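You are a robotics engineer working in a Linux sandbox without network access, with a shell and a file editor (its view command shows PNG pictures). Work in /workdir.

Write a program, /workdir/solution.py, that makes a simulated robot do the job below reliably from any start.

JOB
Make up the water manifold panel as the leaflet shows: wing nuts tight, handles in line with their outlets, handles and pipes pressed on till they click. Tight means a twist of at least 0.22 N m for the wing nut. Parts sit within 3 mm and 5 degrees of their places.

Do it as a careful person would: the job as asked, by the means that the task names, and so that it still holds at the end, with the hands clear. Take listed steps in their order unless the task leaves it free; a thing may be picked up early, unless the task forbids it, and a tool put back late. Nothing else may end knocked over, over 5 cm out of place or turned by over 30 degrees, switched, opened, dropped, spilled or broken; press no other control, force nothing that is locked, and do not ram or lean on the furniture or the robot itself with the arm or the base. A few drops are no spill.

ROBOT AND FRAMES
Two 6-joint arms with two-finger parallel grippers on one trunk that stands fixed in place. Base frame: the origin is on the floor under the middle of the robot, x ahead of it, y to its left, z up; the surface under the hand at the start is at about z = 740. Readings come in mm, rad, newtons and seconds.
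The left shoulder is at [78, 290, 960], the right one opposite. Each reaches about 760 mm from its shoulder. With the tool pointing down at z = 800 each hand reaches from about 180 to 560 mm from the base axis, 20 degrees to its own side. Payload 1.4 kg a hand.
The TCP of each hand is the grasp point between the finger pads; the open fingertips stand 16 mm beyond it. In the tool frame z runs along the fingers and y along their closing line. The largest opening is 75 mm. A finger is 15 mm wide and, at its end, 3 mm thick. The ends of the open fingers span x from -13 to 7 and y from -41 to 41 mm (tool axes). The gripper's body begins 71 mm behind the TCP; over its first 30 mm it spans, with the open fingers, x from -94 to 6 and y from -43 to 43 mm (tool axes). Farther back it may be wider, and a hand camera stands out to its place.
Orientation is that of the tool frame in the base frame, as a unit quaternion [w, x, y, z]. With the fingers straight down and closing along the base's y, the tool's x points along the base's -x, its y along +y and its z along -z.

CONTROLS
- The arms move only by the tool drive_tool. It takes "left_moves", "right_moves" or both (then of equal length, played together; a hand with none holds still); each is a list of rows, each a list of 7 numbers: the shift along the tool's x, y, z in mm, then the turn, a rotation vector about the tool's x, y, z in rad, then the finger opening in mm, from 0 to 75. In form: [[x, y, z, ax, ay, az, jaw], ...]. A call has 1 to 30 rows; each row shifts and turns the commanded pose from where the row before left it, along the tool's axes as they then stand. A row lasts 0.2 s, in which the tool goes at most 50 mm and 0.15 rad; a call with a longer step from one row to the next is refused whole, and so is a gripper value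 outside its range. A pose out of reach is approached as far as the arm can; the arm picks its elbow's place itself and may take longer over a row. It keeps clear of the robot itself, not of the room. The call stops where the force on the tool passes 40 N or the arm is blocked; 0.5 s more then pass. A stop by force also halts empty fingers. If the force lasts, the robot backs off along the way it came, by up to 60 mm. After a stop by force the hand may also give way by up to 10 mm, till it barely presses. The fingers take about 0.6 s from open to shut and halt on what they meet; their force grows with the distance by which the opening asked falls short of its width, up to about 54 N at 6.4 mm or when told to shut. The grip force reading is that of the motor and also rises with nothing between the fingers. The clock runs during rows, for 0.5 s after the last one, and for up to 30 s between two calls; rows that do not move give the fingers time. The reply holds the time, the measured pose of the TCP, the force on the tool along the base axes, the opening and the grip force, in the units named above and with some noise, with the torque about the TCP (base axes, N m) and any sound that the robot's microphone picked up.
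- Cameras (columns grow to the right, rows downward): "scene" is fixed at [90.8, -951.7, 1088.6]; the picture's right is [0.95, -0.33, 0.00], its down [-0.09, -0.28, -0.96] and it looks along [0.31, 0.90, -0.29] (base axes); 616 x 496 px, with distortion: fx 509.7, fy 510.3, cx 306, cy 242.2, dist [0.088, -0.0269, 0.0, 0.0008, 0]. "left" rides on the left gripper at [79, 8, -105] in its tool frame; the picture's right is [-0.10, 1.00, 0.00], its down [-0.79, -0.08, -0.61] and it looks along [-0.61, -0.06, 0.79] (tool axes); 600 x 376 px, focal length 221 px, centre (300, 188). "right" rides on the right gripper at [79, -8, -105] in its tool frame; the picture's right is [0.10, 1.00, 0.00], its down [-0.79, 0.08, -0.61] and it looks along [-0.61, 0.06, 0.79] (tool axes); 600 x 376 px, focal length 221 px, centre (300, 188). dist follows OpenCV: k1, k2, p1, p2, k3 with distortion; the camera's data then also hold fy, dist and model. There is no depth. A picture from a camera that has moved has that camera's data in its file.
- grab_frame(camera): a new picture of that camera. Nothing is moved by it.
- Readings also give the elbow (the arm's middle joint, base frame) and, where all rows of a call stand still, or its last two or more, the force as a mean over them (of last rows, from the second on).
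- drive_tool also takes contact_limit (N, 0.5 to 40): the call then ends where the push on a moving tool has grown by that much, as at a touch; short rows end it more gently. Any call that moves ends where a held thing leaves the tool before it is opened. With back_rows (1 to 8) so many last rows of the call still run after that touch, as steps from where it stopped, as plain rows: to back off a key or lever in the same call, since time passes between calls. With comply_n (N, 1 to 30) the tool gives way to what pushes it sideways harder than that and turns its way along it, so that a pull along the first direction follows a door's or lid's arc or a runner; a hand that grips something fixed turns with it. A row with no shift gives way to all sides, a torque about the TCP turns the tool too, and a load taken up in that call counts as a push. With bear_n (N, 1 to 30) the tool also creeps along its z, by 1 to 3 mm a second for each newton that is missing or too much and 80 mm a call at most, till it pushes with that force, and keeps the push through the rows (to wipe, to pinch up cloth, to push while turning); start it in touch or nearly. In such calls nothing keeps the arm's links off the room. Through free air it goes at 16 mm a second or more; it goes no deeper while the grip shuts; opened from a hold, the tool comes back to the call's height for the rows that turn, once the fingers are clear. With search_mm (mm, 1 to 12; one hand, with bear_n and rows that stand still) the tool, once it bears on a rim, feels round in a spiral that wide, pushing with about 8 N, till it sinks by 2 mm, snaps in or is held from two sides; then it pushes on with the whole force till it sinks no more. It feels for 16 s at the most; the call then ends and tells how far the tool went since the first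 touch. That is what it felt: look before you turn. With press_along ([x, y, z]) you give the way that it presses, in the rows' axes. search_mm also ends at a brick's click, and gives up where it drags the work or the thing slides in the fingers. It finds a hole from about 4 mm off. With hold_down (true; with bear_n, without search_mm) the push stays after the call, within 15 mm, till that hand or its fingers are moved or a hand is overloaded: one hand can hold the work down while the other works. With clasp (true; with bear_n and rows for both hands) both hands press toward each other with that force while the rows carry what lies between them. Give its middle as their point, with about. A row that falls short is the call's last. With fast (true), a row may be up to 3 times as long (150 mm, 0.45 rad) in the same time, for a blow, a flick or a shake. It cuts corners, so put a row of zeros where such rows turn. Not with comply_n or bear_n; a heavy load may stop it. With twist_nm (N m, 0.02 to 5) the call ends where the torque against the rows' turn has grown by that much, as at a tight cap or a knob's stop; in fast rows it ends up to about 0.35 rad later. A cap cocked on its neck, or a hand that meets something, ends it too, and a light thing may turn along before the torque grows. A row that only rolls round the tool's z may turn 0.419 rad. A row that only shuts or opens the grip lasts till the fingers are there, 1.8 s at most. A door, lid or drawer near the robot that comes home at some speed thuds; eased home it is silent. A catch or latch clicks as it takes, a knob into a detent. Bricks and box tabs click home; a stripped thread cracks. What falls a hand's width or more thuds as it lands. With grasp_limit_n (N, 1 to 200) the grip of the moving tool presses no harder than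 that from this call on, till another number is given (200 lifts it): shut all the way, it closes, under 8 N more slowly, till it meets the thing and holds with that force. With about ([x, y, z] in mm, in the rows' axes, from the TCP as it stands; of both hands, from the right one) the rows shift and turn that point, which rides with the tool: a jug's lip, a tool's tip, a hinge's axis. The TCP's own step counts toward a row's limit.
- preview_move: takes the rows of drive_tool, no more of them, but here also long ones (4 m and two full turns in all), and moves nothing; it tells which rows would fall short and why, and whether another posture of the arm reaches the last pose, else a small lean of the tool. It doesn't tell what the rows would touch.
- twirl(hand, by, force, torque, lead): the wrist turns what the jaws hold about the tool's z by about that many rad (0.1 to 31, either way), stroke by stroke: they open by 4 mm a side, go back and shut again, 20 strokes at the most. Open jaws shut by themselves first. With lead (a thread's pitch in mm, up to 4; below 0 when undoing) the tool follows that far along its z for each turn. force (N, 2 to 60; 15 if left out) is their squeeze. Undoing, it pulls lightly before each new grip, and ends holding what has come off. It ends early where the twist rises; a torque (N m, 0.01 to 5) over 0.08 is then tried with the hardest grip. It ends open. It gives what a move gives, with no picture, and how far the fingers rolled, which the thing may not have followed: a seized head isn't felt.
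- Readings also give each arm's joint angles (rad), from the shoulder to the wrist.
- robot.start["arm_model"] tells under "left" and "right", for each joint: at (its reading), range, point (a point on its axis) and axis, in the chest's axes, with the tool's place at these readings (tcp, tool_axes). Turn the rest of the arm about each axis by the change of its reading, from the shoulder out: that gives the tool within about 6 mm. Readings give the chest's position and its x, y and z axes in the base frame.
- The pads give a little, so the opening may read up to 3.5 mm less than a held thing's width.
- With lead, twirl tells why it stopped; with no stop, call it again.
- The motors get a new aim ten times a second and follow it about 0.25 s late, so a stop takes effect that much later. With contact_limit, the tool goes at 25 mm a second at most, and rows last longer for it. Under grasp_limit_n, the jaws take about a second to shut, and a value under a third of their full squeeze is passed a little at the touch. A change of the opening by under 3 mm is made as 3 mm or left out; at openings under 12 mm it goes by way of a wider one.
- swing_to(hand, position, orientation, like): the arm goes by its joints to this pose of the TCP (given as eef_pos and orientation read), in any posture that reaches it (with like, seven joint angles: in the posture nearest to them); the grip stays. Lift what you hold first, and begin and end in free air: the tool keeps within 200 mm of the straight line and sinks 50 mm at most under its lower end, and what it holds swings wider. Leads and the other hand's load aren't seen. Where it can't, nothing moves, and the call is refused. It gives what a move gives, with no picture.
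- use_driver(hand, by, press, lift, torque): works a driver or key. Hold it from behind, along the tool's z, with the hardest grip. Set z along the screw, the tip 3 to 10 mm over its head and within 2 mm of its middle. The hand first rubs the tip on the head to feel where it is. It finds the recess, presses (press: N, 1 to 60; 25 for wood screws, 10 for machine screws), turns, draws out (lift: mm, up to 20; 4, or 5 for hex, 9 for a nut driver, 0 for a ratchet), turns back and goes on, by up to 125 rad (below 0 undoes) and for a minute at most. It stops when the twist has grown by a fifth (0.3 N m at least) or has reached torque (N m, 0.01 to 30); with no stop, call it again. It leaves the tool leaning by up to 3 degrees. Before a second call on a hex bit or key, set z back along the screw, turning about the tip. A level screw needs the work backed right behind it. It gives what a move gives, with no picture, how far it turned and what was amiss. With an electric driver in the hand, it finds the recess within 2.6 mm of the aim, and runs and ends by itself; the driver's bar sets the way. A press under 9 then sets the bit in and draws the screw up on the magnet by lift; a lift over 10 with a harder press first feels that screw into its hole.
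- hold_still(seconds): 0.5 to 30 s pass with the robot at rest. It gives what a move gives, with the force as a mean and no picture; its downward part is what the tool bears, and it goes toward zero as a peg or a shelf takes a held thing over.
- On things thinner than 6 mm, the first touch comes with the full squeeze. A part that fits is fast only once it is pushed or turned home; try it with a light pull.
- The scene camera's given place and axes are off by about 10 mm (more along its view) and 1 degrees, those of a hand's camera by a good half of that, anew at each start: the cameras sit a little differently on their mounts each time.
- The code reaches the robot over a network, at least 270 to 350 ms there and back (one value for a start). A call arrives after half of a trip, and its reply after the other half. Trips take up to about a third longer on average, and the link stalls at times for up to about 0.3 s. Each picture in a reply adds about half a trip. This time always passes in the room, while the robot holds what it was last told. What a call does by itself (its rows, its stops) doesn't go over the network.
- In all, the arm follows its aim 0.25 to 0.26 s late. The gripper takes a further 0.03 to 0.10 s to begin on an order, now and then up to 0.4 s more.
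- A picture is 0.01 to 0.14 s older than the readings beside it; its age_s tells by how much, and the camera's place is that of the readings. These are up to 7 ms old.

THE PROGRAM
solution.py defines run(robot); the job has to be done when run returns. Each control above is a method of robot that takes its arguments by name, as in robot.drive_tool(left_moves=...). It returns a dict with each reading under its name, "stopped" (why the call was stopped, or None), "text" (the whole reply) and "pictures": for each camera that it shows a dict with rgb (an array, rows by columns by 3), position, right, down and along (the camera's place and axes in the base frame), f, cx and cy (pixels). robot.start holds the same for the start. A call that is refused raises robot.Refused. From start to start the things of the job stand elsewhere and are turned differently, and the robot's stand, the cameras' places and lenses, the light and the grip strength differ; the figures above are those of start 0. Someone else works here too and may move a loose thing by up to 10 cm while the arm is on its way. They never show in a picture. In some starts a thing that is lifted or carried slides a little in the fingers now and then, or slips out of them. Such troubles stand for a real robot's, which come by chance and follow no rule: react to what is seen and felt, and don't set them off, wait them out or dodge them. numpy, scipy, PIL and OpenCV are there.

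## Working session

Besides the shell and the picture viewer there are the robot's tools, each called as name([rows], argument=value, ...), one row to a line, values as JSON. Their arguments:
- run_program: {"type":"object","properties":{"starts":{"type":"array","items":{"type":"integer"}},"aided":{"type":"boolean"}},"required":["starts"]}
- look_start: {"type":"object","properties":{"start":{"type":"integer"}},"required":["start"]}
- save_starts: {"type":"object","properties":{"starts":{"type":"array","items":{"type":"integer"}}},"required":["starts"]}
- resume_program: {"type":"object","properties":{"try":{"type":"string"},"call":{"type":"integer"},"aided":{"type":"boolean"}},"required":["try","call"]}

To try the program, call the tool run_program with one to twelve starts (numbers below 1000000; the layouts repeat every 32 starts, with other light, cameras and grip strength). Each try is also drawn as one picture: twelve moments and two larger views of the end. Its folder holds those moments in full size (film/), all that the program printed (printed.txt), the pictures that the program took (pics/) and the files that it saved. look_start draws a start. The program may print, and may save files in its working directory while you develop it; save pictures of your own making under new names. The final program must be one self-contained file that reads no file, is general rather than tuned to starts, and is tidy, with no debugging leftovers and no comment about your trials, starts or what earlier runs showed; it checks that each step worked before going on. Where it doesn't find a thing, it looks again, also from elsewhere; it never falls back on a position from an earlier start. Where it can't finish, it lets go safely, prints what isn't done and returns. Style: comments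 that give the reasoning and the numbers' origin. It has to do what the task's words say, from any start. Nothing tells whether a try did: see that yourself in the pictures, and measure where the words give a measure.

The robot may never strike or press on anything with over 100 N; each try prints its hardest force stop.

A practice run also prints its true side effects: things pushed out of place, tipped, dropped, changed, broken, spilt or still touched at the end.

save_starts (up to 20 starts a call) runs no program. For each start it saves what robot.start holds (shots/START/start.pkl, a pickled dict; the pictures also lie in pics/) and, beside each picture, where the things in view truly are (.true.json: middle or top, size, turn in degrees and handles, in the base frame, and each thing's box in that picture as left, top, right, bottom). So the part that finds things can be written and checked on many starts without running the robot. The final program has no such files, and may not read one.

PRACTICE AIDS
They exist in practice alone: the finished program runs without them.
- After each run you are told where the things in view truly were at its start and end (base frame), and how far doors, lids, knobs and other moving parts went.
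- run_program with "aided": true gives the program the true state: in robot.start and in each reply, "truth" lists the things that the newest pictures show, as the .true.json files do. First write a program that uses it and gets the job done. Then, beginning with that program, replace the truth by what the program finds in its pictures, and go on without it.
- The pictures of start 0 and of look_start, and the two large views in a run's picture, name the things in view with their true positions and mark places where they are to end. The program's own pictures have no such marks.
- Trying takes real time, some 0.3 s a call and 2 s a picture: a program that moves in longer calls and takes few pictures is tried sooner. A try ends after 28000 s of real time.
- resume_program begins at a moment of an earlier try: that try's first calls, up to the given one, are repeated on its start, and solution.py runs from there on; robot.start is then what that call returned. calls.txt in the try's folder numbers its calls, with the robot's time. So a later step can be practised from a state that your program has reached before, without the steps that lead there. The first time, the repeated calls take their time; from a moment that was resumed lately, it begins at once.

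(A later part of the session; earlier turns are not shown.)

```bash
cd /workdir; cat src/job.py
```

```text
# ---------------------------------------------------------------- the job

def seat_at(x, y, z):
    return pose(None, [x, y, z])


class Job(Hands):
    """The leaflet's steps. A part counts as fitted, and gets its seat, only once a picture shows it there."""
    SIDE = {RED: 1, BLUE: -1}   # each manifold's outlets rest on the strip of its colour
    THREAD_Z = 58               # a nut slips this low over the stud's plain tip, by the pictures
    SNUG_Z = BAR_Z + 12.8       # and meets the bar here
    NUT_CLEAR = 50              # the opening that leaves 6 mm beside the wings' tips
    TWIST = 0.58                # N m as read: the job's 0.22, up to 0.15 of the wrist's friction, and 0.2 to be sure

    def free(self, seats, part):
        """Those of the seats on which no other part of its kind is."""
        taken = [carry(inv(self.panel.T), other.middle[None])[0] for other in self.parts
                 if other.kind is part.kind and other is not part and other.local is not None]
        return [seat for seat in seats if all(np.linalg.norm((seat[:3, 3] - p)[:2]) > 15 for p in taken)]

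    def check(self, part, seat, shift, height, tilt, turn):
        """Demands that the part lies within these limits of its seat; a doubt is settled from two more sides."""
        for last in False, True:
            off, *angles = self.miss(part, seat)
            if np.linalg.norm(off[:2]) < shift and abs(off[2]) < height and (np.abs(angles) < (tilt, turn)).all() and not part.misses:
                part.seat = seat
                return
            if not last:
                part.loosen(part.doubt(0.03, 0.03, 1, 1))
                self.inspect(part.middle, 30 + part.shape.radius / 2, watch=part)
        raise Trouble('the %s is not right on its seat' % part.name)

    def set_aside(self, part):
        places = self.stops(part)
        route = self.route(part, moved(places, 0.5 * UP), 30, 3 * (places[:, 2, 2] < 0.9))
        stop = inv(self.tray.T) @ [route.target, route.settled]
        self.take(route)
        self.set_down(route.arm, *stop)

    def clear_way(self):
        """Moves small parts aside that lie on the panel, or so near it that they would be hard to reach once it is built up."""
        built = [Ghost(self.manifolds[colour][0].shape, seat_at(side * SEAT_X, 0, SEAT_Z), self.panel) for colour, side in self.SIDE.items()]
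        built += [Ghost(self.nuts[0].shape, seat_at(0, y, self.THREAD_Z), self.panel) for y in (STUD_Y, -STUD_Y)]
        manifolds = self.manifolds[RED] + self.manifolds[BLUE]

        def pick_cost(part, but=(), more=()):
            return min(cost for arm in self.arms for cost, _ in picks(
                arm, self.relief(arm.other.parked, but, more), self.relief(arm.other.parked, [part, *but], more), part))

        for part in self.loose():
            outside = (abs(carry(inv(self.panel.T), part.middle[None])[0, :2]) - [130, 135]).max()
            if part not in manifolds and outside < 80:
                self.review(part)
                now = pick_cost(part)
                if now < NEVER and (outside < 0 or pick_cost(part, manifolds, built) > min(now + 3, 6)):
                    self.set_aside(part)

    def fit_manifold(self, part):
        self.clear_way()
        # 8 mm over its seat the round body is still 2 mm clear of the saddles' posts.
        arm, seat = self.bring(part, [seat_at(self.SIDE[part.colour] * SEAT_X, 0, SEAT_Z)], 40)
        self.offer(arm, seat, 8)
        self.enter(arm, seat, 8, 6.8)
        self.let_go(arm, self.panel.T @ seat, self.panel, 0.01, 0.015, 1, 1)
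        self.check(part, seat, 2.3, 1.2, 1.8, 2)

    def fit_bar(self, part):
        mouth = STUD_TOP - BAR_Z
        arm, seat = self.bring(part, self.free([seat_at(0, y, BAR_Z) for y in (STUD_Y, -STUD_Y)], part), mouth + 24)
        self.offer(arm, seat, mouth)
        self.enter(arm, seat, mouth, 7.5)
        # Its hole has 1 mm of play. It keeps inward till it is below the fence's top, 7.5 mm
        # up, then outward to pass the manifolds' collars, which stand 3.9 mm above the seat.
        for height, outward in (4.5, -1.5), (-1.5, 2.5):
            place = self.panel.T @ moved(seat, outward * np.sign(seat[1, 3]) * Y)
            arm.settle(self.over(arm, place, height), 1.3)
        self.let_go(arm, self.panel.T @ seat, self.panel, 0.02, 0.04, 0.7, 1.2)
        self.check(part, seat, 2, 1.3, 2.3, 4)

    def start_nut(self, part):
        mouth = STUD_TOP - self.THREAD_Z
        studs = self.free([seat_at(0, y, self.THREAD_Z) for y in (STUD_Y, -STUD_Y)], part)
        arm, seat = self.bring(part, [stud @ pose(spin(Z, a)) for stud in studs for a in np.radians(range(0, 180, 15))], mouth + 24)
        self.offer(arm, seat, mouth)
        self.enter(arm, seat, mouth, 4.3)
        self.let_go(arm, self.panel.T @ seat, self.panel, 0.15, 0.03, 0.5, 1.2)
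        self.check(part, seat, 2, 4, 10, 180)

    def on_stud(self, nut, turn=0):
        """The nut's pose, set true on its stud and turned clockwise so far along the thread of 1 mm pitch."""
        L = inv(self.panel.T) @ nut.T
        return self.panel.T @ pose(spin(Z, np.arctan2(L[1, 0], L[0, 0]) - turn), [*nut.seat[:2, 3], L[2, 3] - turn / 2 / np.pi])

    def to_go(self, nut):
        return (inv(self.panel.T) @ nut.T)[2, 3] - self.SNUG_Z

    def watch_nut(self, arm, nut):
        self.expect(nut, self.look(arm, nut, (0.3, 0.02, 0.5, 1), (0, 0.6, -0.6, 1.2, -1.2, 1.6)))

    def plan_stroke(self, nut, snug):
        """The arm, the grip and the turns of the longest stroke about the stud, leaning if it is far."""
        turns, kind, plans = np.arange(25) * 0.135, nut.kind, []
        T = np.array([self.on_stud(nut, turn) for turn in turns])[:, None, None] @ kind.grips
        for arm in self.arms:
            costs = pose_costs(arm, self.relief(arm.other.parked, [nut]), T, self.NUT_CLEAR, 20).reshape(len(turns), -1)
            able = np.cumprod(costs < NEVER, 0)
            count = able.sum(0)
            worth = turns[1] * count - 0.3 * (costs * able).sum(0) / count.clip(1) - 0.1 * np.repeat(kind.depth - 8, len(kind.same))
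            # Under a strong twist the pads slip off the wings' tips, while on the hub the wings catch them.
            worth -= 0.6 * snug * np.repeat(kind.by_tips, len(kind.same)) + 0.3 * (arm is not self.nearest(nut.middle))
            worth -= NEVER * (count < 4)
            k = worth.argmax()
            plans.append((worth[k], arm, k // len(kind.same), kind.grips.reshape(-1, 4, 4)[k], turns[1:count[k]]))
        worth, *plan = max(plans, key=lambda plan: plan[0])
        if worth < -NEVER / 2:
            raise Trouble('no hand can turn the wing nut')
        return plan

    def stroke(self, nut, snug):
        """Turns the nut by one stroke; tells whether the twist ended it.

        The robot's stop only notices a twist that grows, so near the end I turn by 0.3 rad
        or so at a time, which adds about 0.15 N m, and read the twist myself."""
        for _ in range(3):   # the nut may have lagged behind the last stroke
            arm, way, grip, turns = self.plan_stroke(nut, snug)
            planned = self.on_stud(nut)
            self.park(arm.other)
            arm.jaw = self.NUT_CLEAR
            arm.go(backed(planned @ grip, 20), self.relief(arm.other.column))
            self.watch_nut(arm, nut)
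            if apart(self.on_stud(nut), planned)[1] < 0.2:
                break
        else:
            raise Trouble('I am not sure how the wing nut stands')
        arm.settle(self.on_stud(nut) @ grip, 2.5)
        arm.grip(0)
        if not -4 < arm.opening - nut.kind.width[way] < 2:
            raise Trouble('the grip on the wing nut reads %.1f mm' % arm.opening)
        start, hold = arm.T, inv(self.on_stud(nut)) @ arm.T
        curve, twist, stopped = [self.on_stud(nut, turn) @ hold for turn in turns], 0, None
        while curve and twist < self.TWIST and not stopped:
            count = len(curve) if not snug else 3 if twist < 0.3 else 2
            stopped, curve = arm.follow(curve[:count], twist_nm=self.TWIST if snug else 0.45), curve[count:]
            twist = arm.reply[arm.hand + '_ft_torque'][2]
        stalled = twist >= self.TWIST or 'torque' in str(stopped)
        turned = (0.5 - rotvec(arm.T[:3, :3] @ start[:3, :3].T)[2]) % (2 * np.pi) - 0.5
        nut.lay(self.on_stud(nut, turned), self.panel, 0.1, 0.01, 0.3, 0.4)
        self.panel.loosen(spread(Z, 0.004, 0, 0.7, 0))
        for part in self.bars + self.manifolds[RED] + self.manifolds[BLUE]:   # they shift within their play till they are clamped
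            part.loosen(part.doubt(0.004, 0, 0.6, 0))
        arm.relax()
        arm.grip(self.NUT_CLEAR)
        arm.loosen(1)
        arm.line(backed(arm.T, 28), 9, 3 if stalled else 1)
        if stalled:
            self.watch_nut(arm, nut)
        return stalled

    def tighten(self, nut):
        """It is tight when it bears the full twist and lies on the bar."""
        for _ in range(45):
            if nut.stalls == 3:   # each further one would add to the strain on the thread
                raise Trouble('the wing nut jams above the bar')
            snug = nut.stalls > 0 or self.to_go(nut) < 1.8   # a stroke goes 0.5 mm, and I see its height to about 1
            nut.stalls = nut.stalls + 1 if self.stroke(nut, snug) else 0
            if snug and nut.stalls and self.to_go(nut) < 0.5 + nut.stalls:
                nut.tight = True
                return
        raise Trouble('the wing nut does not get tight')

    def fit_nut(self, nut):
        if nut.seat is not None and nut.misses >= 2:
            seat, nut.seat = nut.seat, None
            self.locate(nut)
            self.check(nut, seat, 2, 8, 10, 180)
        if nut.seat is None:
            self.start_nut(nut)
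        self.tighten(nut)

    def start_on(self, part, x, z, mouth):
        """Sets a part loosely on a branch of the manifold of its colour."""
        manifold, = self.manifolds[part.colour]
        x0, y0 = (inv(self.panel.T) @ manifold.T)[:2, 3]   # it has a millimetre or two of play in its saddles
        seats = [seat_at(x0 + self.SIDE[part.colour] * x, y0 + y, SEAT_Z + z) for y in BRANCHES]
        arm, seat = self.bring(part, self.free(seats, part), mouth + 24)
        self.offer(arm, seat, mouth)
        self.enter(arm, seat, mouth, 3.5)
        return arm, seat

    def press(self, arm, local, place, depth):
        """Pushes straight down, by so many mm at most; tells whether it clicked."""
        with suppress(Trouble):   # a stop by force only ends the push
            self.lower(arm, local, place, -depth, 7, 45, 0)
        self.panel.loosen(spread(Z, 0.004, 0, 0.7, 0))
        return 'snap' in arm.sounds

    def press_home(self, arm, seat):
        """Presses the held part on till it clicks. Then it is fast: a pull would take the panel along."""
        part = arm.held
        if self.press(arm, part.local, self.panel.T @ seat, 8):
            part.seat = seat
        self.let_go(arm, self.panel.T @ seat, self.panel, 0.08, 0.015, 0.5, 1.2)
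        if part.seat is None:   # the pads slide at about 25 N, and a click may take more
            self.press_on_top(part, seat)
        if part.seat is None:
            raise Trouble('the %s has not clicked' % part.name)

    def press_on_top(self, part, seat):
        """Pushes a part that stands loose on its seat with the lowest point of the shut fingers, on the middle of its top."""
        R = tool(*DICE.uniform([-np.pi, 0, -np.pi], [np.pi, 1.3, np.pi], (5000, 3)).T)
        tips = np.outer(1 - 4.5 * (6 * R[:, 2, 0]).clip(-1, 1), X) + FINGER[0, 0] * Z   # their end is 9 mm wide
        T = poses(R, carry(part.T, part.shape.corners.max(0)[None] * Z) - np.einsum('nij,nj->ni', R, tips))
        costs = np.array([pose_costs(arm, self.relief(arm.other.parked), moved(T, 6 * UP), 0, 25) +
                          pose_costs(arm, self.relief(arm.other.parked, [part]), moved(T, -4 * UP), 0, 25) for arm in self.arms])
        if costs.min() >= NEVER:
            return
        arm, T = self.arms[costs.min(1).argmin()], T[costs.min(0).argmin()]
        local, arm.sounds = inv(T) @ part.T, ''
        self.park(arm.other)
        arm.go(moved(T, 25 * UP), self.relief(arm.other.column))
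        arm.grip(0)
        self.expect(part, self.look(arm, part))
        if part.kind.small and abs(self.miss(part, seat)[2]) > 2.5:
            raise Trouble('the %s has turned out of line' % part.name)
        arm.line_up(moved(part.T @ inv(local), 5 * UP))
        if self.press(arm, local, part.T, 13):   # the tips sink some way into a pipe's mouth
            part.seat = seat
        arm.relax()
        arm.loosen(1)
        arm.line(moved(arm.T, 30 * UP), 9, 3)
        self.expect(part, self.look(arm, part))

    def fit_handle(self, part):
        """Once clicked it can't be turned, so it is pressed only when it is seen in line."""
        stem = STEM_X, STEM_FOOT, STEM_TOP - STEM_FOOT
        arm, seat = self.start_on(part, *stem)
        if lean_of(arm.T) > 0.8 and 'snap' not in arm.sounds:   # the stem keeps it upright for a steeper grip
            self.let_go(arm, self.panel.T @ moved(seat, 2 * UP), self.panel, 0.15, 0.03, 0.7, 1.5)
            arm, seat = self.start_on(part, *stem)
        for _ in range(5):
            shift, _, turn = self.miss(part, seat)
            if abs(turn) < 1.4 or 'snap' in arm.sounds:
                return self.press_home(arm, seat)
            arm.settle(self.over(arm, self.panel.T @ seat, shift[2]), 1.6)
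            arm.loosen(1)
            self.expect(part, self.look(arm))
        raise Trouble('the %s does not come into line' % part.name)

    def fit_pipe(self, part):
        self.press_home(*self.start_on(part, SOCKET_X, SOCKET_TOP - SOCKET_DEPTH, SOCKET_DEPTH))

    def to_do(self):
        """The first of the leaflet's steps that is not done, and the parts that it still lacks."""
        if not self.surveyed:
            return lambda _: self.survey(), [self.tray]
        far, near = (RED, BLUE) if self.panel.T[0, 0] > 0 else (BLUE, RED)   # in this order, so as not to reach over
        steps = ((self.fit_manifold, self.manifolds[far] + self.manifolds[near]), (self.fit_bar, self.bars), (self.fit_nut, self.nuts),
                 (self.fit_handle, self.handles[far] + self.handles[near]), (self.fit_pipe, self.pipes[far] + self.pipes[near]))
        for step, parts in steps:
            parts = [part for part in parts if part.seat is None or part in self.nuts and not part.tight]
            if parts:
                return step, parts
        return None, []

    def attempt(self, step, *args):
        """Tells whether the step worked; it begins by clearing up if the one before did not."""
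        try:
            if self.troubled:
                self.recover()
            step(*args)
            self.troubled = False
        except (Trouble, self.robot.Refused) as trouble:
            print('Trouble:', trouble)
            self.troubled = True
        return not self.troubled

    def build(self):
        """Works till all is done, or till the parts of a step have given trouble ten times each."""
        troubles = Counter()
        while True:
            step, parts = self.to_do()
            part = min(parts, key=lambda part: troubles[part], default=None)   # taking another first may free it
            if part is None or troubles[part] >= 10:
                break
            if not self.attempt(step, part):
                troubles[part] += 3 if part.local is None else 1   # to search the whole bench in vain counts more
        for _ in range(4):
            if all(self.attempt(self.park, arm) for arm in self.arms):
                break


def run(robot):
    job = Job(robot)
    job.build()
    undone = Counter(part.name + ' not fitted' for part in job.parts if part.seat is None)
    undone += Counter('wing nut not tight' for nut in job.nuts if not nut.tight)
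    print('Not done: ' + ', '.join('%d x %s' % (n, what) for what, n in undone.items()) if undone else 'The panel is made up.')
```

```bash
cd /workdir; cat src/hands.py
```

```text
# ---------------------------------------------------------------- handling

class Hands(Lookout):
    """Takes parts up, turns them by setting them down, and offers them to their seats."""

    def stops(self, part):
        """The poses in which a part can be set down: in each way that it can lie, turned in steps of 30 degrees,
        on a free spot handy for each arm and one that both reach. For want of room, where it lay at first."""
        relief = self.relief(but=[part])
        level = (abs(relief.height - self.tray.T[2, 3]) < 3).astype('u1')
        p = carry(self.tray.T, np.mgrid[-150:151:10, -380:381:10, 0:1].reshape(3, -1).T)
        free = cv2.distanceTransform(level, cv2.DIST_L2, 3).ravel()[relief.cells(p)] - part.shape.radius
        if free.max() < 3:
            return (self.tray.T @ (inv(self.tray.T) @ part.T if part.home is None else part.home))[None]
        far = np.array([np.linalg.norm((p - arm.chain.point[0])[:, :2], axis=1) for arm in self.arms])
        spots = []
        for awkward in (*abs(far - 360), far.max(0) - 400):   # 360 mm out, the hand can lean every way
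            spot = p[(awkward / 100 + 20 / free.clip(0.01)).argmin()]
            if all(np.linalg.norm(spot - other) > 40 for other in spots):
                spots.append(spot)
        turns = spin(UP, np.radians(range(0, 360, 30)))
        return np.array([pose(turn, spot) @ rest for spot in spots for rest in part.kind.rests for turn in turns])

    def route(self, part, goals, rise, extra=0):
        """Plans the part's way to one of these poses, from which the hand must be able to rise so far."""
        def goal_costs(arm, relief, T, opening):
            costs = pose_costs(arm, relief, T, opening, rise) + np.reshape(extra, (-1, 1, 1))
            # The part may sit a few degrees off in the fingers, and the camera aims it best from above.
            ok = costs < NEVER
            sight = unit(T[ok, :3, :3] @ arm.lens[:3, 3])
            costs[ok] += 35 * (0.18 - arm.room(T[ok])).clip(0) + 4 * (0.6 - sight[:, 2]).clip(0)
            return costs

        reliefs = {arm: self.relief(arm.other.parked, [part]) for arm in self.arms}
        options = {arm: picks(arm, self.relief(arm.other.parked), reliefs[arm], part) for arm in self.arms}
        route = Route(part, options, reliefs, goals, goal_costs, self.stops(part))
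        if route.cost >= NEVER:   # the first time it gets a closer look, and the others go first
            part.misses, again, part.cornered = 2, part.cornered, True
            if again:
                self.shove(part)
            raise Trouble('I find no way to grip the %s and put it in place' % part.name)
        return route

    def shove(self, part):
        """Pushes a part that can't be gripped where it lies toward more room, if there is a way to."""
        brink = [Ghost(brink_shape(), np.eye(4), self.tray)]
        plans = [(*shoves(arm, *(self.relief(arm.other.parked, but, brink) for but in ([], [part]))), arm) for arm in self.arms]
        cost, T, shift, arm = min(plans, key=lambda plan: plan[0])
        if cost < NEVER / 2:
            start, arm.jaw = inv(self.tray.T) @ T, 0.0
            self.park(arm.other)
            arm.go(backed(T, 35), self.relief(arm.other.column))
            for back, shake in (17, 3), (0, 2):
                self.look(arm)
                arm.settle(backed(self.tray.T @ start, back), shake)
            arm.follow([moved(self.tray.T @ start, shift * share) for share in np.linspace(0, 1, 13)[1:]], contact_limit=18)
            arm.relax()
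            arm.line(backed(moved(arm.T, -3 * unit(shift)), 35), 9, 3)
            part.lay(moved(part.T, 0.7 * shift), self.tray, 0.2, 0.02, 5, 0.5)
            part.misses = 2

    def roomy(self, T, part, width):
        """The opening that keeps the fingers best clear of a part and of its neighbours, with nothing else between them."""
        relief, openings = self.relief(), np.minimum(width + np.arange(6, 25, 2), 75)
        slack = np.min([relief.slack(np.array([backed(T, way)] * len(openings)), openings) for way in (0, 7, 14, 25)], 0)
        swept = np.minimum.accumulate(self.relief(but=[part]).slack(np.array([T] * len(openings)), openings))
        return openings[(np.minimum(slack, swept).clip(None, 2) - abs(openings - width - 16) / 100).argmax()]

    def expect(self, thing, view):
        share = view.share(thing)
        if share is not None and share < self.LOST:
            thing.misses = 2
            raise Trouble('the %s is not where I thought' % thing.name)
        return view

    def take(self, route):
        part, arm, planned = route.part, route.arm, route.part.T
        width = part.kind.width[route.way]
        self.park(arm.other)
        arm.jaw = self.roomy(part.T @ route.pick, part, width)
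        arm.go(backed(part.T @ route.pick, 35), self.relief(arm.other.column))
        part.loosen(part.doubt(0.02, 0.01, 0.7, 0.3))
        for back, approach, shake in (17, arm.settle, 3), (0, arm.line_up, 2):
            self.expect(part, self.look(arm, part))
            if np.dot(apart(part.T, planned), (1, part.shape.radius)) > 8:
                raise Trouble('the %s lies otherwise than I planned for' % part.name)
            approach(backed(part.T @ route.pick, back), shake)
        # The jaws centre the part and square a long one to their pads; a small one they square in part only.
        off, askew = inv(arm.T) @ part.T @ route.grip, 0.5 * part.kind.small
        step = np.r_[rotvec(off[:3, :3]), off[:3, 3]] * [askew, 1, askew, 1, 0, 1]
        arm.grip(0)
        part.way, part.width = route.way, width
        part.home = inv(self.tray.T) @ part.T if part.home is None else part.home
        if not -4 < arm.opening - width < 2:   # the pads give by up to 3.5 mm
            self.misgripped(arm, part)
            raise Trouble('the grip on the %s reads %.1f mm' % (part.name, arm.opening))
        A, part.cornered = adjoint(route.hold), False
        doubt = np.r_[[0.015 if part.kind.small else 0.025] * 3, 0.7, 0.4, 0.7] + abs(step) * [1, 0, 1, 0, 0, 0]
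        part.put(arm.T @ nudge(step) @ inv(route.hold), A @ np.diag(doubt ** 2) @ A.T, arm)
        part.loosen(part.doubt(0.06, 0, 0, 0))   # the finger that comes first may turn it where it lies
        arm.hold(part)
        arm.line(moved(arm.T, 34 * UP), 8, 2)   # the pipes stand 20 mm deep in their blocks
        self.expect(part, self.look(arm))

    def misgripped(self, arm, part):
        """A part that has turned in the fingers near the bench's edge is kept, to be let go over the mat."""
        part.misses = 2
        part.kind.distrust(part.way)
        alone = self.relief(but=[part]).slack(moved(arm.T, 3 * UP)[None], arm.opening)[0] > 1   # nothing else is between them
        if part.exposed and alone and arm.opening > 1:
            part.put(part.T, part.doubt(0.3, 0.3, 3, 3), arm)
            part.width = arm.opening + 2
            arm.hold(part)

    def over(self, arm, place, height):
        """The tool's pose that has the held part so high over a place."""
        T = moved(place @ inv(arm.held.local), height * UP)
        if arm.room(T) < -0.03:
            raise Trouble('the %s has turned in the fingers too far to be put in place' % arm.held.name)
        return T

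    def let_go(self, arm, place, carrier, *doubt):
        """Opens, backs off and looks how the part has come to lie; it should be about at that place."""
        part = arm.held
        arm.relax()
        part.lay(place, carrier, *doubt)
        arm.hold(None)
        arm.grip(self.roomy(arm.T, part, part.width))
        arm.loosen(1)
        arm.line(backed(arm.T, 35), 9, 3)
        self.expect(part, self.look(arm, part))

    def set_down(self, arm, target, settled):
        """Puts the held part down; both poses are in the tray's axes."""
        arm.go(self.over(arm, self.tray.T @ target, 22), self.relief(arm.other.column))
        self.expect(arm.held, self.look(arm))
        arm.settle(self.over(arm, self.tray.T @ target, 0), 1.7)
        self.let_go(arm, self.tray.T @ settled, self.tray, 0.1, 0.02, 2.5, 0.5)

    def bring(self, part, seats, rise):
        """Gets the part into a hand that can put it on one of these seats; returns that arm and seat."""
        for _ in range(6):
            self.review(part)
            route = self.route(part, self.panel.T @ np.array(seats), rise)
            stop = inv(self.tray.T) @ [route.target, route.settled]
            self.take(route)
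            if route.goal is not None:
                return route.arm, seats[route.goal]
            self.set_down(route.arm, *stop)
        raise Trouble('the %s does not stay as I set it down' % part.name)

    def miss(self, part, seat):
        """How far a part is from its seat: its shift in the panel's axes, its tilt and its turn in degrees."""
        off = inv(self.panel.T @ seat) @ part.T
        turn = np.degrees([np.arccos(min(off[2, 2], 1)), np.arctan2(off[1, 0], off[0, 0])])
        return seat[:3, :3] @ off[:3, 3], *turn

    def offer(self, arm, seat, mouth):
        """Holds the part in line with its seat, 5 mm over the height at which they would first touch."""
        arm.go(self.over(arm, self.panel.T @ seat, mouth + 24), self.relief(arm.other.column))
        self.expect(self.panel, self.expect(arm.held, self.look(arm)))
        arm.settle(self.over(arm, self.panel.T @ seat, mouth + 11))
        self.expect(arm.held, self.look(arm))
        for _ in range(3):
            arm.line_up(self.over(arm, self.panel.T @ seat, mouth + 5))
            self.expect(arm.held, self.look(arm))
            shift, tilt, turn = self.miss(arm.held, seat)
            if np.linalg.norm(shift[:2]) < 1.5 and max(tilt, abs(turn)) < 2:
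                break

    def lower(self, arm, local, place, goal, step, most, shake):
        """Lowers a frame that rides with the tool till it is so high over a place, or a click comes; tells whether it got there.

        Each time that it stalls, it is pushed by a step harder, up to the most, in N."""
        def height():
            return (arm.T @ local - place)[2, 3]

        push, advance = 0, 7
        limit = 39 if arm.held is None else 35   # at 40 N the robot backs off, and would take a held part along
        while height() > goal and 'snap' not in arm.sounds:
            wanted = max(height() - advance, goal - 2)
            arm.bear(push)
            arm.settle(moved(place @ inv(local), wanted * UP), shake)
            if height() - wanted > 0.4 * advance:
                spare = min(most - push, limit - arm.force)
                if spare < 2:
                    break
                push += min(step, spare)
            advance = 1.5 if push else 4
        return height() <= goal

    def enter(self, arm, seat, mouth, depth):
        """Lowers the part with a light tremor till a picture shows it sunk so deep past the mouth.

        Where it stays on the rim it is lifted, looked at, and tried a little to another side."""
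        part, arm.sounds = arm.held, ''
        for peck in range(12):
            place = moved(self.panel.T @ seat, spin(UP, 2.4 * peck) @ X * 0.65 * np.sqrt(max(peck - 1, 0)))
            if peck:
                arm.line_up(self.over(arm, place, mouth + 4))
            sunk = self.lower(arm, part.local, place, mouth - depth, 3, 6, 1.6)
            lowest = arm.T
            arm.relax()
            if 'snap' in arm.sounds:
                return
            if sunk:   # or the hand has sunk alone, as the part gave way in the fingers
                arm.loosen(1)
                self.expect(part, self.look(arm))
                shift, tilt, _ = self.miss(part, seat)
                if np.linalg.norm(shift[:2]) < 5 and mouth - shift[2] > depth - 1.5 and tilt < 12:   # beside it would be 8 mm
                    return
            arm.settle(self.over(arm, self.panel.T @ seat, mouth + 6), 1.6)
            arm.loosen(1)
            self.expect(part, self.look(arm))
            # A picture tells least well how far off a small thing is; the height of the rim on which it stood tells that.
            sight, excess = unit(part.middle - arm.camera[:3, 3]), (lowest @ part.local - place)[2, 3] - mouth
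            if not sunk and part.shape.radius < 60 and sight[2] < -0.4:
                part.local = inv(arm.T) @ moved(part.T, 0.75 * (excess.clip(-1.2, 1.2) - excess) * sight / sight[2])
        raise Trouble('the %s does not go onto its seat' % part.name)

    def recover(self):
        """Gets the hands clear and empty after a step has gone wrong."""
        for arm in self.arms:
            part = arm.held
            if part is not None and arm.opening < 0.6 * part.width - 2:
                arm.hold(None)
                part.kind.distrust(part.way)
                part.lay(moved(part.T, (self.relief().top(part.middle) + 8 - part.middle[2]) * UP), self.tray, 0.1, 0.1, 2, 2)
                part.misses = 2
            arm.relax()
            arm.loosen(2)
            if arm.clearance(arm.T[None], self.relief())[0] < arm.CLEAR:
                if arm.held is None and arm.jaw == 0:
                    arm.grip(arm.opening + 12)
                arm.line(backed(arm.T, 35) if arm.held is None else moved(arm.T, 35 * UP), 8, 3)
        if self.surveyed and self.panel.misses >= 2:
            self.find_panel_again()
        for arm in self.arms:
            if arm.held is not None:
                self.put_away(arm)

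    def put_away(self, arm):
        """Sets the held part down on a free spot or where it lay, feeling for the touch, as I may be wrong about how it is held."""
        part, relief = arm.held, self.relief(arm.other.column)
        places = (np.array([*self.stops(part), self.tray.T @ part.home])[:, None] @ part.kind.same).reshape(-1, 4, 4)
        T = eased(places, inv(part.local), part.kind) @ inv(part.local)
        last_resort = np.arange(len(T)) >= len(T) - len(part.kind.same)
        best = (pose_costs(arm, relief, T, part.width + 10, 32) + 9 * last_resort).argmin()
        arm.go(moved(T[best], 32 * UP), relief)
        arm.settle(moved(T[best], 20 * UP))
        arm.line(moved(T[best], -2 * UP), 3, contact_limit=7)
        with suppress(Trouble):
            self.let_go(arm, places[best], self.tray, 0.1, 0.05, 2.5, 1)
        part.misses = 2
```

```bash
cd /workdir; cat src/work.py
```

```text
# ---------------------------------------------------------------- looking

class Part(Thing):
    def __init__(self, world, kind):
        super().__init__(world, kind.name, kind.shape)
        self.kind, self.seat = kind, None   # the seat is set once it is fitted
        self.way = self.width = None        # how it was last gripped, and how wide it is there
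        self.home = None                    # where it lay when it was first taken up
        self.cornered = False               # no grip was found for it where it lies
        self.colour = kind.shape.stuff[0]
        self.tight, self.stalls = False, 0  # of a nut: how many strokes in a row the twist has ended

    @property
    def middle(self):
        return carry(self.T, self.shape.middle[None])[0]

    @property
    def exposed(self):
        """Whether it lies beside the tray, in front of which the bench ends after 40 mm."""
        return self.middle[2] < MAT_Z + 3

    def doubt(self, yaw, tilt, level, height):
        """The covariance of its pose when it may have turned about its middle and shifted."""
        A = adjoint(pose(None, self.shape.middle))
        return A @ spread(self.T[2, :3], yaw, tilt, level, height) @ A.T

    def lay(self, T, carrier, *doubt):
        self.put(T, 0, carrier)
        self.loosen(self.doubt(*doubt))
        self.misses = 0


class Lookout:
    """The robot with all that it knows about the work, and how it comes to know it."""
    SURE, LOST = 0.55, 0.36   # a thing's share of matched edges: it is surely there; it is not
    HIGH = MAT_Z + 125        # the fingers keep above this till all tall things are found

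    def __init__(self, robot):
        self.robot, self.world = robot, World()
        self.surveyed = self.troubled = False
        self.arms = left, right = [Arm(self.world, robot, hand) for hand in ('left', 'right')]
        left.other, right.other = right, left
        for arm in self.arms:   # its own fingers tell how each camera sits
            view = View(arm, robot.start['pictures'][arm.hand])
            arm.set(view.q)
            self.world.fit(view, [arm.fingers], 3, 32)
        self.panel, self.tray = Thing(self.world, 'panel', panel_shape()), Thing(self.world, 'tray', tray_shape())
        self.leaflet = Ghost(leaflet_shape(), pose(None, [190, 0, BENCH_Z - MAT_Z]), self.tray)   # till seen: right behind it

        def several(kind, count):
            return [Part(self.world, kind) for _ in range(count)]

        self.manifolds = {colour: several(manifold_kind(colour), 1) for colour in (RED, BLUE)}
        self.pipes = {colour: several(pipe_kind(colour), 3) for colour in (RED, BLUE)}
        self.handles = {colour: several(handle_kind(colour), 3) for colour in (RED, BLUE)}
        self.bars, self.nuts = several(bar_kind(), 2), several(nut_kind(), 2)
        self.parts = [m for m in self.world.members if isinstance(m, Part)]
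        Thing(self.world, 'stand', stand_shape(), 0, rough=True).local = np.eye(4)
        self.blank = self.world.save()

    def standing(self, but=()):
        """All that has been found and is not in a hand."""
        return [t for t in self.world.things() if not isinstance(t.carrier, Arm) and t not in but]

    def loose(self):
        return [part for part in self.parts if part.seat is None and part.local is not None]

    def relief(self, posts=(), but=(), more=()):
        return Relief(self.standing(but) + [self.leaflet] * (self.tray.local is not None) + list(more), posts)

    def nearest(self, point):
        return min(self.arms, key=lambda arm: np.linalg.norm(point - arm.chain.point[0]))

    def look(self, arm, watch=None, doubt=(0.08, 0.05, 2.5, 1), turns=(0,)):
        """Takes a picture and fits all that is known to it; the watched part may have moved, and turned by one of these angles."""
        world, view = self.world, arm.picture()
        things = self.standing() + [arm.fingers] + [arm.held] * (arm.held is not None)
        ground = [self.panel, self.tray] + [part for part in self.parts if part.seat is not None]
        before, fits = world.save(), []
        # Where the picture and the model disagree, the arm's play has flipped or the panel was shoved.
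        for play, shove in ((0, 0), (4, 0), (1, 5)):
            world.restore(before)
            arm.loosen(play)
            self.panel.loosen(spread(Z, shove / 200, 0, shove, 0))
            view.report = world.fit(view, things)
            share = view.share(*ground)
            fits.append((self.SURE if share is None else share - 0.05 * len(fits), view.report, world.save()))
            if fits[-1][0] >= self.SURE:
                break
        share, view.report, after = max(fits, key=lambda fit: fit[0])
        world.restore(after if share > self.LOST else before)
        if arm.held is not None:   # it may have slid along the pads or turned between them
            A = adjoint(inv(arm.held.local) @ pose(None, [0, 0, 8]))
            play, good = ([0.01, 0.05, 0.01, 2.5, 0.3, 2.5], 0.5) if arm.held.kind.small else ([0.04, 0.2, 0.06, 3.5, 0.4, 3.5], 0.76)
            self._refit(view, arm.held, A @ np.diag(np.square(play)) @ A.T, good=good)
        if watch is not None:
            self._refit(view, watch, watch.doubt(*doubt), turns)
        for thing in self.parts + [self.panel]:
            share = view.share(thing)
            if share is not None:
                thing.misses = 0 if share > self.SURE else thing.misses + (share < self.LOST)
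        world.even_out(view)
        view.anchor(self.panel if self.tray.local is None else self.tray)
        return view

    def _refit(self, view, part, cov, turns=(0,), good=0.76):
        """Fits a part that matches poorly again, with more freedom, and keeps that if it is clearly better."""
        if view.share(part) is None:
            return
        (first, length), saved = view.report[part], self.world.save()
        best = saved
        for turn in turns:
            if view.share(part) < good:   # at its true pose a part mostly matches better than this
                self.world.restore(saved)
                part.local = part.local @ pose(spin(Z, turn))
                part.loosen(cov)
                share, seen = self.world.fit(view, [part], 3).get(part, (0, 0))
                if share > max(first + 0.1, view.share(part)) and seen > max(0.7 * length, 25):
                    view.report[part], best = (share, seen), self.world.save()
        self.world.restore(best)

    def viewpoint(self, arm, target, relief, distance, low, unlike=()):
        """A near pose from which the hand's camera sees the point freely and from a new side."""
        count = 3000
        azimuth, lean, roll, u, v, far = DICE.uniform([-np.pi, 0, -np.pi, -0.3, -0.5, distance[0]],
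                                                      [np.pi, 0.75, np.pi, 0.3, -0.25, distance[1]], (count, 6)).T
        R = tool(azimuth, lean, roll)
        seen = carry(arm.lens, unit(np.c_[u, v, np.ones(count)]) * far[:, None])
        T = poses(R, target - np.einsum('nij,nj->ni', R, seen))
        T = T[T[:, 2, 3] > low + 16]
        T = T[arm.reaches(T, relief) > 0.1]
        eyes = (T @ arm.lens)[:, :3, 3]
        sights = unit(eyes - target)
        cost = np.linalg.norm((arm.chain.ik(T)[0] - arm.q) * [1, 1, 1, 0.5, 0.5, 0.3], axis=1) + 6 * (0.75 - sights[:, 2]).clip(0)
        for sight in unlike:
            cost += 6 * (0.65 - np.linalg.norm(sights - sight, axis=1)).clip(0)
        best = np.argsort(cost)[:300]
        best = best[(arm.clearance(T[best], relief) > arm.CLEAR) & ~relief.hides(eyes[best], target)]
        return T[best[0]] if len(best) else None

    def park(self, arm):
        if abs(arm.q - arm.rest).max() > 0.2:
            arm.go(arm.true(arm.rest), self.relief(), 0)

    def visit(self, arm, target, distance, low, unlike=()):
        """Takes the camera to where it sees the point, from farther off if need be; tells whether it could."""
        self.park(arm.other)
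        relief = self.relief(arm.other.column)
        for more in (0, 70, 160):
            T = self.viewpoint(arm, target, relief, np.add(distance, more), low, [unit(v.camera[:3, 3] - target) for v in unlike])
            if T is not None and arm.way_to(arm.reading(T), relief) is not None:
                arm.go(T, relief)
                return True
        return False

    def inspect(self, target, above, count=2, **how):
        """Looks closely at a point from so many sides, with the fingers at least so far above it."""
        arm, views = self.nearest(target), []
        for _ in range(count):
            if self.visit(arm, target, (165, 200), target[2] + above, views):
                views.append(self.look(arm, **how))
        return views

    def find_panel(self, arm, fresh):
        """Finds the panel by its two strips and looks at it till the arm's errors are known."""
        self.park(arm.other)
        good, tried = [], []
        for turn in range(16):
            if fresh:   # from about 300 mm out the camera sees the bench up to the leaflet; the arm pans till the strips show
                azimuth = -arm.side * (0.65, 1.0, 0.3, 1.3, 0)[turn % 5]
                p = arm.chain.point[0] + spin(UP, azimuth) @ [(330, 270, 360, 300)[turn // 5], 0, 0]
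                arm.go(pose(tool(azimuth, 0.05), [p[0], p[1], MAT_Z + 240]), self.relief(arm.other.column))
            elif not self.visit(arm, self.panel.T[:3, 3], (260, 330) if good else (320, 380), self.HIGH, tried[-3:]):
                continue
            view, saved = arm.picture(), self.world.save()
            strips = find_strips(view)
            if strips and fresh:
                hot, cold = strips
                self.panel.put(pose(spin(UP, np.arctan2(*(hot - cold)[1::-1])), (hot + cold) / 2 - 4 * UP), spread(Z, 0.2, 0.001, 40, 0.1))
            if strips and len(good) < 2:
                pin(self.world, view, self.panel, [[108.2, 0, 4], [-108.2, 0, 4]], strips, 4)
            if strips or good:
                view.report = self.world.fit(view, [self.panel, arm.fingers], 3)
            if (view.share(self.panel) or 0) > 0.5:
                fresh = False
                self.world.even_out(view)
                good.append(view)
            else:
                self.world.restore(saved)
            if not fresh:
                view.anchor(self.panel)
                tried.append(view)
            if len(good) == 4:
                return
        raise Trouble('the %s camera does not find the panel' % arm.hand)

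    def track_panel(self, view):
        """Fits the panel and all that is on it from random places within the 10 cm by which it may have been moved."""
        things = [thing for thing in self.standing() if self.panel in (thing, thing.carrier)]
        self.world.fit(view, [self.tray, view.limb.fingers])
        T, saved = self.panel.T, self.world.save()
        best = self.SURE, saved
        for k in range(60):
            shift = spin(UP, 2.4 * k) @ X * 16 * k ** 0.5   # a sunflower's spiral covers the ground evenly
            self.world.restore(saved)
            self.panel.put(moved(T @ pose(spin(Z, DICE.normal() * min(k / 50, 0.1))), shift), spread(Z, 0.12, 0.002, 16, 0.2))
            view.report = self.world.fit(view, [self.panel], 3, 34)
            if (view.share(self.panel) or 0) > self.LOST:
                view.report = self.world.fit(view, things + [self.tray])
                best = max(best, (view.share(*things) or 0, self.world.save()), key=lambda fit: fit[0])
            if best[0] > 0.7:
                break
        self.world.restore(best[1])
        return best[0] > self.SURE

    def find_panel_again(self):
        arm, views = self.nearest(self.panel.T[:3, 3]), []
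        for _ in range(4):
            if self.visit(arm, self.panel.T[:3, 3], (300, 360), self.HIGH + 40, views):
                views.append(arm.picture())
                found = self.track_panel(views[-1])
                views[-1].anchor(self.tray)
                if found:
                    self.panel.misses = 0
                    return self.inspect(self.panel.T[:3, 3], 130)
        raise Trouble('I do not find the panel again')

    def find_tray(self, arm):
        """The panel lies about in the tray's middle; the mat's rim tells where exactly."""
        T = moved(self.panel.T, (MAT_Z - BOARD_Z) * UP)
        for turn in range(6):
            guess = pose(self.panel.T[:3, :3] @ spin(Z, np.pi * (self.panel.T[0, 0] < 0)), T[:3, 3])
            if self.visit(arm, carry(guess, np.array([[-40 + 15 * turn, arm.side * 230, 0]]))[0], (290, 350), self.HIGH):
                view, saved = arm.picture(), self.world.save()
                self.world.fit(view, [self.panel, arm.fingers])
                self.tray.put(guess, spread(Z, 0.06, 0.001, 15 + 10 * turn, 0.3))
                view.report = self.world.fit(view, [self.tray, self.panel], 4, 50)
                if (view.share(self.tray) or 0) > 0.55:
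                    return
                self.world.restore(saved)
        raise Trouble('I do not find the tray')

    def find_leaflet(self, views):
        """The leaflet's foot is where the bench's wood ends behind the tray."""
        grid = np.mgrid[190:300:3, -150:151:10, 0:1][..., 0].transpose(1, 2, 0) + (BENCH_Z - MAT_Z) * UP
        wood = clues(views, self.standing(), WOOD, carry(self.tray.T, grid)).mean(1)
        self.leaflet.local[0, 3] = grid[np.argmax(wood <= 0.5 * wood.max()), 0, 0] - 3

    def recognise(self, part, views, point, reach):
        """How well the pictures show such a part near the point, its pose there, and whether it leans."""
        search = Search(views, part.kind, point, reach, self.standing([part]))
        if not search.patches:
            return 0, None, False
        T, leans = search.lying(Relief(self.standing([part])))
        return search.share(T) * (0.93 if leans else 1), T, leans

    def accept(self, part, share, T, leans):
        if share > part.kind.least:
            part.lay(T, self.tray, 0.05, 0.1 if leans else 0.015, 1.5, 1.5 if leans else 0.4)
            part.misses = 2 * (leans or share < part.kind.least + 0.08)   # then it wants a closer look
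        return share > part.kind.least

    def hunches(self, kind, views, count):
        """The places that most likely hold an unknown part of this kind."""
        places = np.mgrid[-230:250:4, -520:521:4, 0:1][..., 0].transpose(1, 2, 0)
        grid = carry(self.tray.T, places)
        grid[..., 2] = Relief(self.standing()).top(grid) + min(kind.shape.radius / 3, 20 if kind.mass else 8)
        density = clues(views, self.standing(), kind.pattern.own, grid)
        density[(places[..., 0] > self.leaflet.local[0, 3] - 10) & (abs(places[..., 1]) < 260)] = 0
        density[(abs(places[..., :2]) > [165, 400]).any(2)] *= 0.6   # the room beyond the bench shows there too
        density = cv2.GaussianBlur(density, (0, 0), kind.shape.radius / 11)
        peaks = (density == cv2.dilate(density, np.ones((int(kind.shape.radius / 4) * 2 + 1,) * 2))) & (density > 0.03)
        return grid[peaks][np.argsort(-density[peaks])[:count]]

    def pick_out(self, parts, views):
        """Finds in these pictures those of the parts that are still missing."""
        self.find_pipes(views)
        for kind in dict.fromkeys(part.kind for part in parts if part.local is None):
            missing, found = [part for part in parts if part.kind is kind and part.local is None], []
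            for point in self.hunches(kind, views, 2 * len(missing) + 3):
                found.append(self.recognise(missing[0], views, point, 8 + kind.shape.radius / 3))
                if sum(share > kind.least + 0.1 for share, _, _ in found) == len(missing):
                    break
            for share, T, leans in sorted(found, key=lambda find: -find[0]):
                taken = [part.middle for part in self.parts if part.local is not None]
                if missing and share and all(np.linalg.norm(carry(T, kind.shape.middle[None]) - p) > 14 for p in taken):
                    if self.accept(missing[0], share, T, leans):
                        missing.pop(0)

    def find_pipes(self, views):
        """Which colour of pipe stands in each of the tray's blocks, if any."""
        for x, y in [(x, side * y) for x, y in RACK for side in (1, -1)]:
            T = self.tray.T @ pose(None, [x, y, 0])
            axis = carry(T, np.outer(np.arange(26, 80, 4), UP))
            shares = {colour: clues(views, [self.panel, self.tray], colour, axis).mean() for colour in self.pipes}
            colour = max(shares, key=shares.get)
            missing = [pipe for pipe in self.pipes[colour] if pipe.local is None]
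            if missing and shares[colour] > 0.4 and all(np.linalg.norm(part.middle - axis[5]) > 20 for part in self.loose()):
                missing[0].lay(T, self.tray, 0.01, 0.015, 1, 0.3)

    def stations(self, arm):
        """Points that together show one arm's half of the tray and of the bench round it."""
        places = (150, 60), (30, 240), (90, 370), (-110, 360), (-130, 220), (-150, 70)
        return carry(self.tray.T, np.array([(x, arm.side * y, 0) for x, y in places]))

    def survey(self):
        """Calibrates each arm on the panel and looks over its half of the tray."""
        views = []
        if self.troubled:   # begin afresh, with the other arm
            self.world.restore(self.blank)
            self.arms.reverse()
        for arm in self.arms:
            arm.jaw = 0.0   # shut fingers hide least
            self.find_panel(arm, self.panel.local is None)
            if self.tray.local is None:
                self.find_tray(arm)
            own = []
            for point in self.stations(arm):
                if self.visit(arm, point, (235, 280), self.HIGH, own[-1:]):
                    own.append(self.look(arm))
            views += own
        self.find_leaflet(views)
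        self.pick_out(self.parts, views)
        self.surveyed = True

    def confirm(self, part, point):
        """Looks closely for the part at a point; it stays an obstacle there while the hand is near."""
        views = self.inspect(point, 30 + part.shape.radius / 2)
        part.local = None
        self.find_pipes(views)
        if part.local is None:
            self.accept(part, *self.recognise(part, views, point, 8 + part.shape.radius / 4))
        part.misses = 0
        return views

    def locate(self, part):
        """Finds a part anew: where I last had it, then round that place, then all over the bench."""
        last, views = self.panel.T[:3, 3], []
        if part.local is not None:
            last, views = part.middle, self.confirm(part, part.middle)
        ring = list(np.append(last[:2], MAT_Z) + spin(UP, np.arange(4) * np.pi / 2) @ [70, 0, 0]) * bool(views)
        corners = carry(self.tray.T, np.array([(x, y, 0) for x in (-150, 0, 150) for y in (-400, -170, 170, 400)]))
        rest = sorted([*corners, *self.stations(self.arms[0]), *self.stations(self.arms[1])], key=lambda p: np.linalg.norm(p - last))
        for point in ring + rest:
            if part.local is None and views:
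                self.pick_out([part], views[-4:])
                if part.local is not None:
                    views += self.confirm(part, part.middle)
            if part.local is not None:
                return
            arm = self.nearest(point)
            if self.visit(arm, point, (210, 260), self.HIGH - 20, views[-1:]):
                views.append(self.look(arm))
        raise Trouble('I do not find a %s' % part.name)

    def review(self, wanted):
        """Finds the wanted part if it is missing, and every loose one that is not where I thought."""
        if self.panel.misses >= 2:
            self.find_panel_again()
        for part in [part for part in self.loose() if part.misses >= 2 and part is not wanted]:
            with suppress(Trouble):   # it is sought again when its turn comes
                self.locate(part)
        if wanted.local is None or wanted.misses >= 2:
            self.locate(wanted)
```

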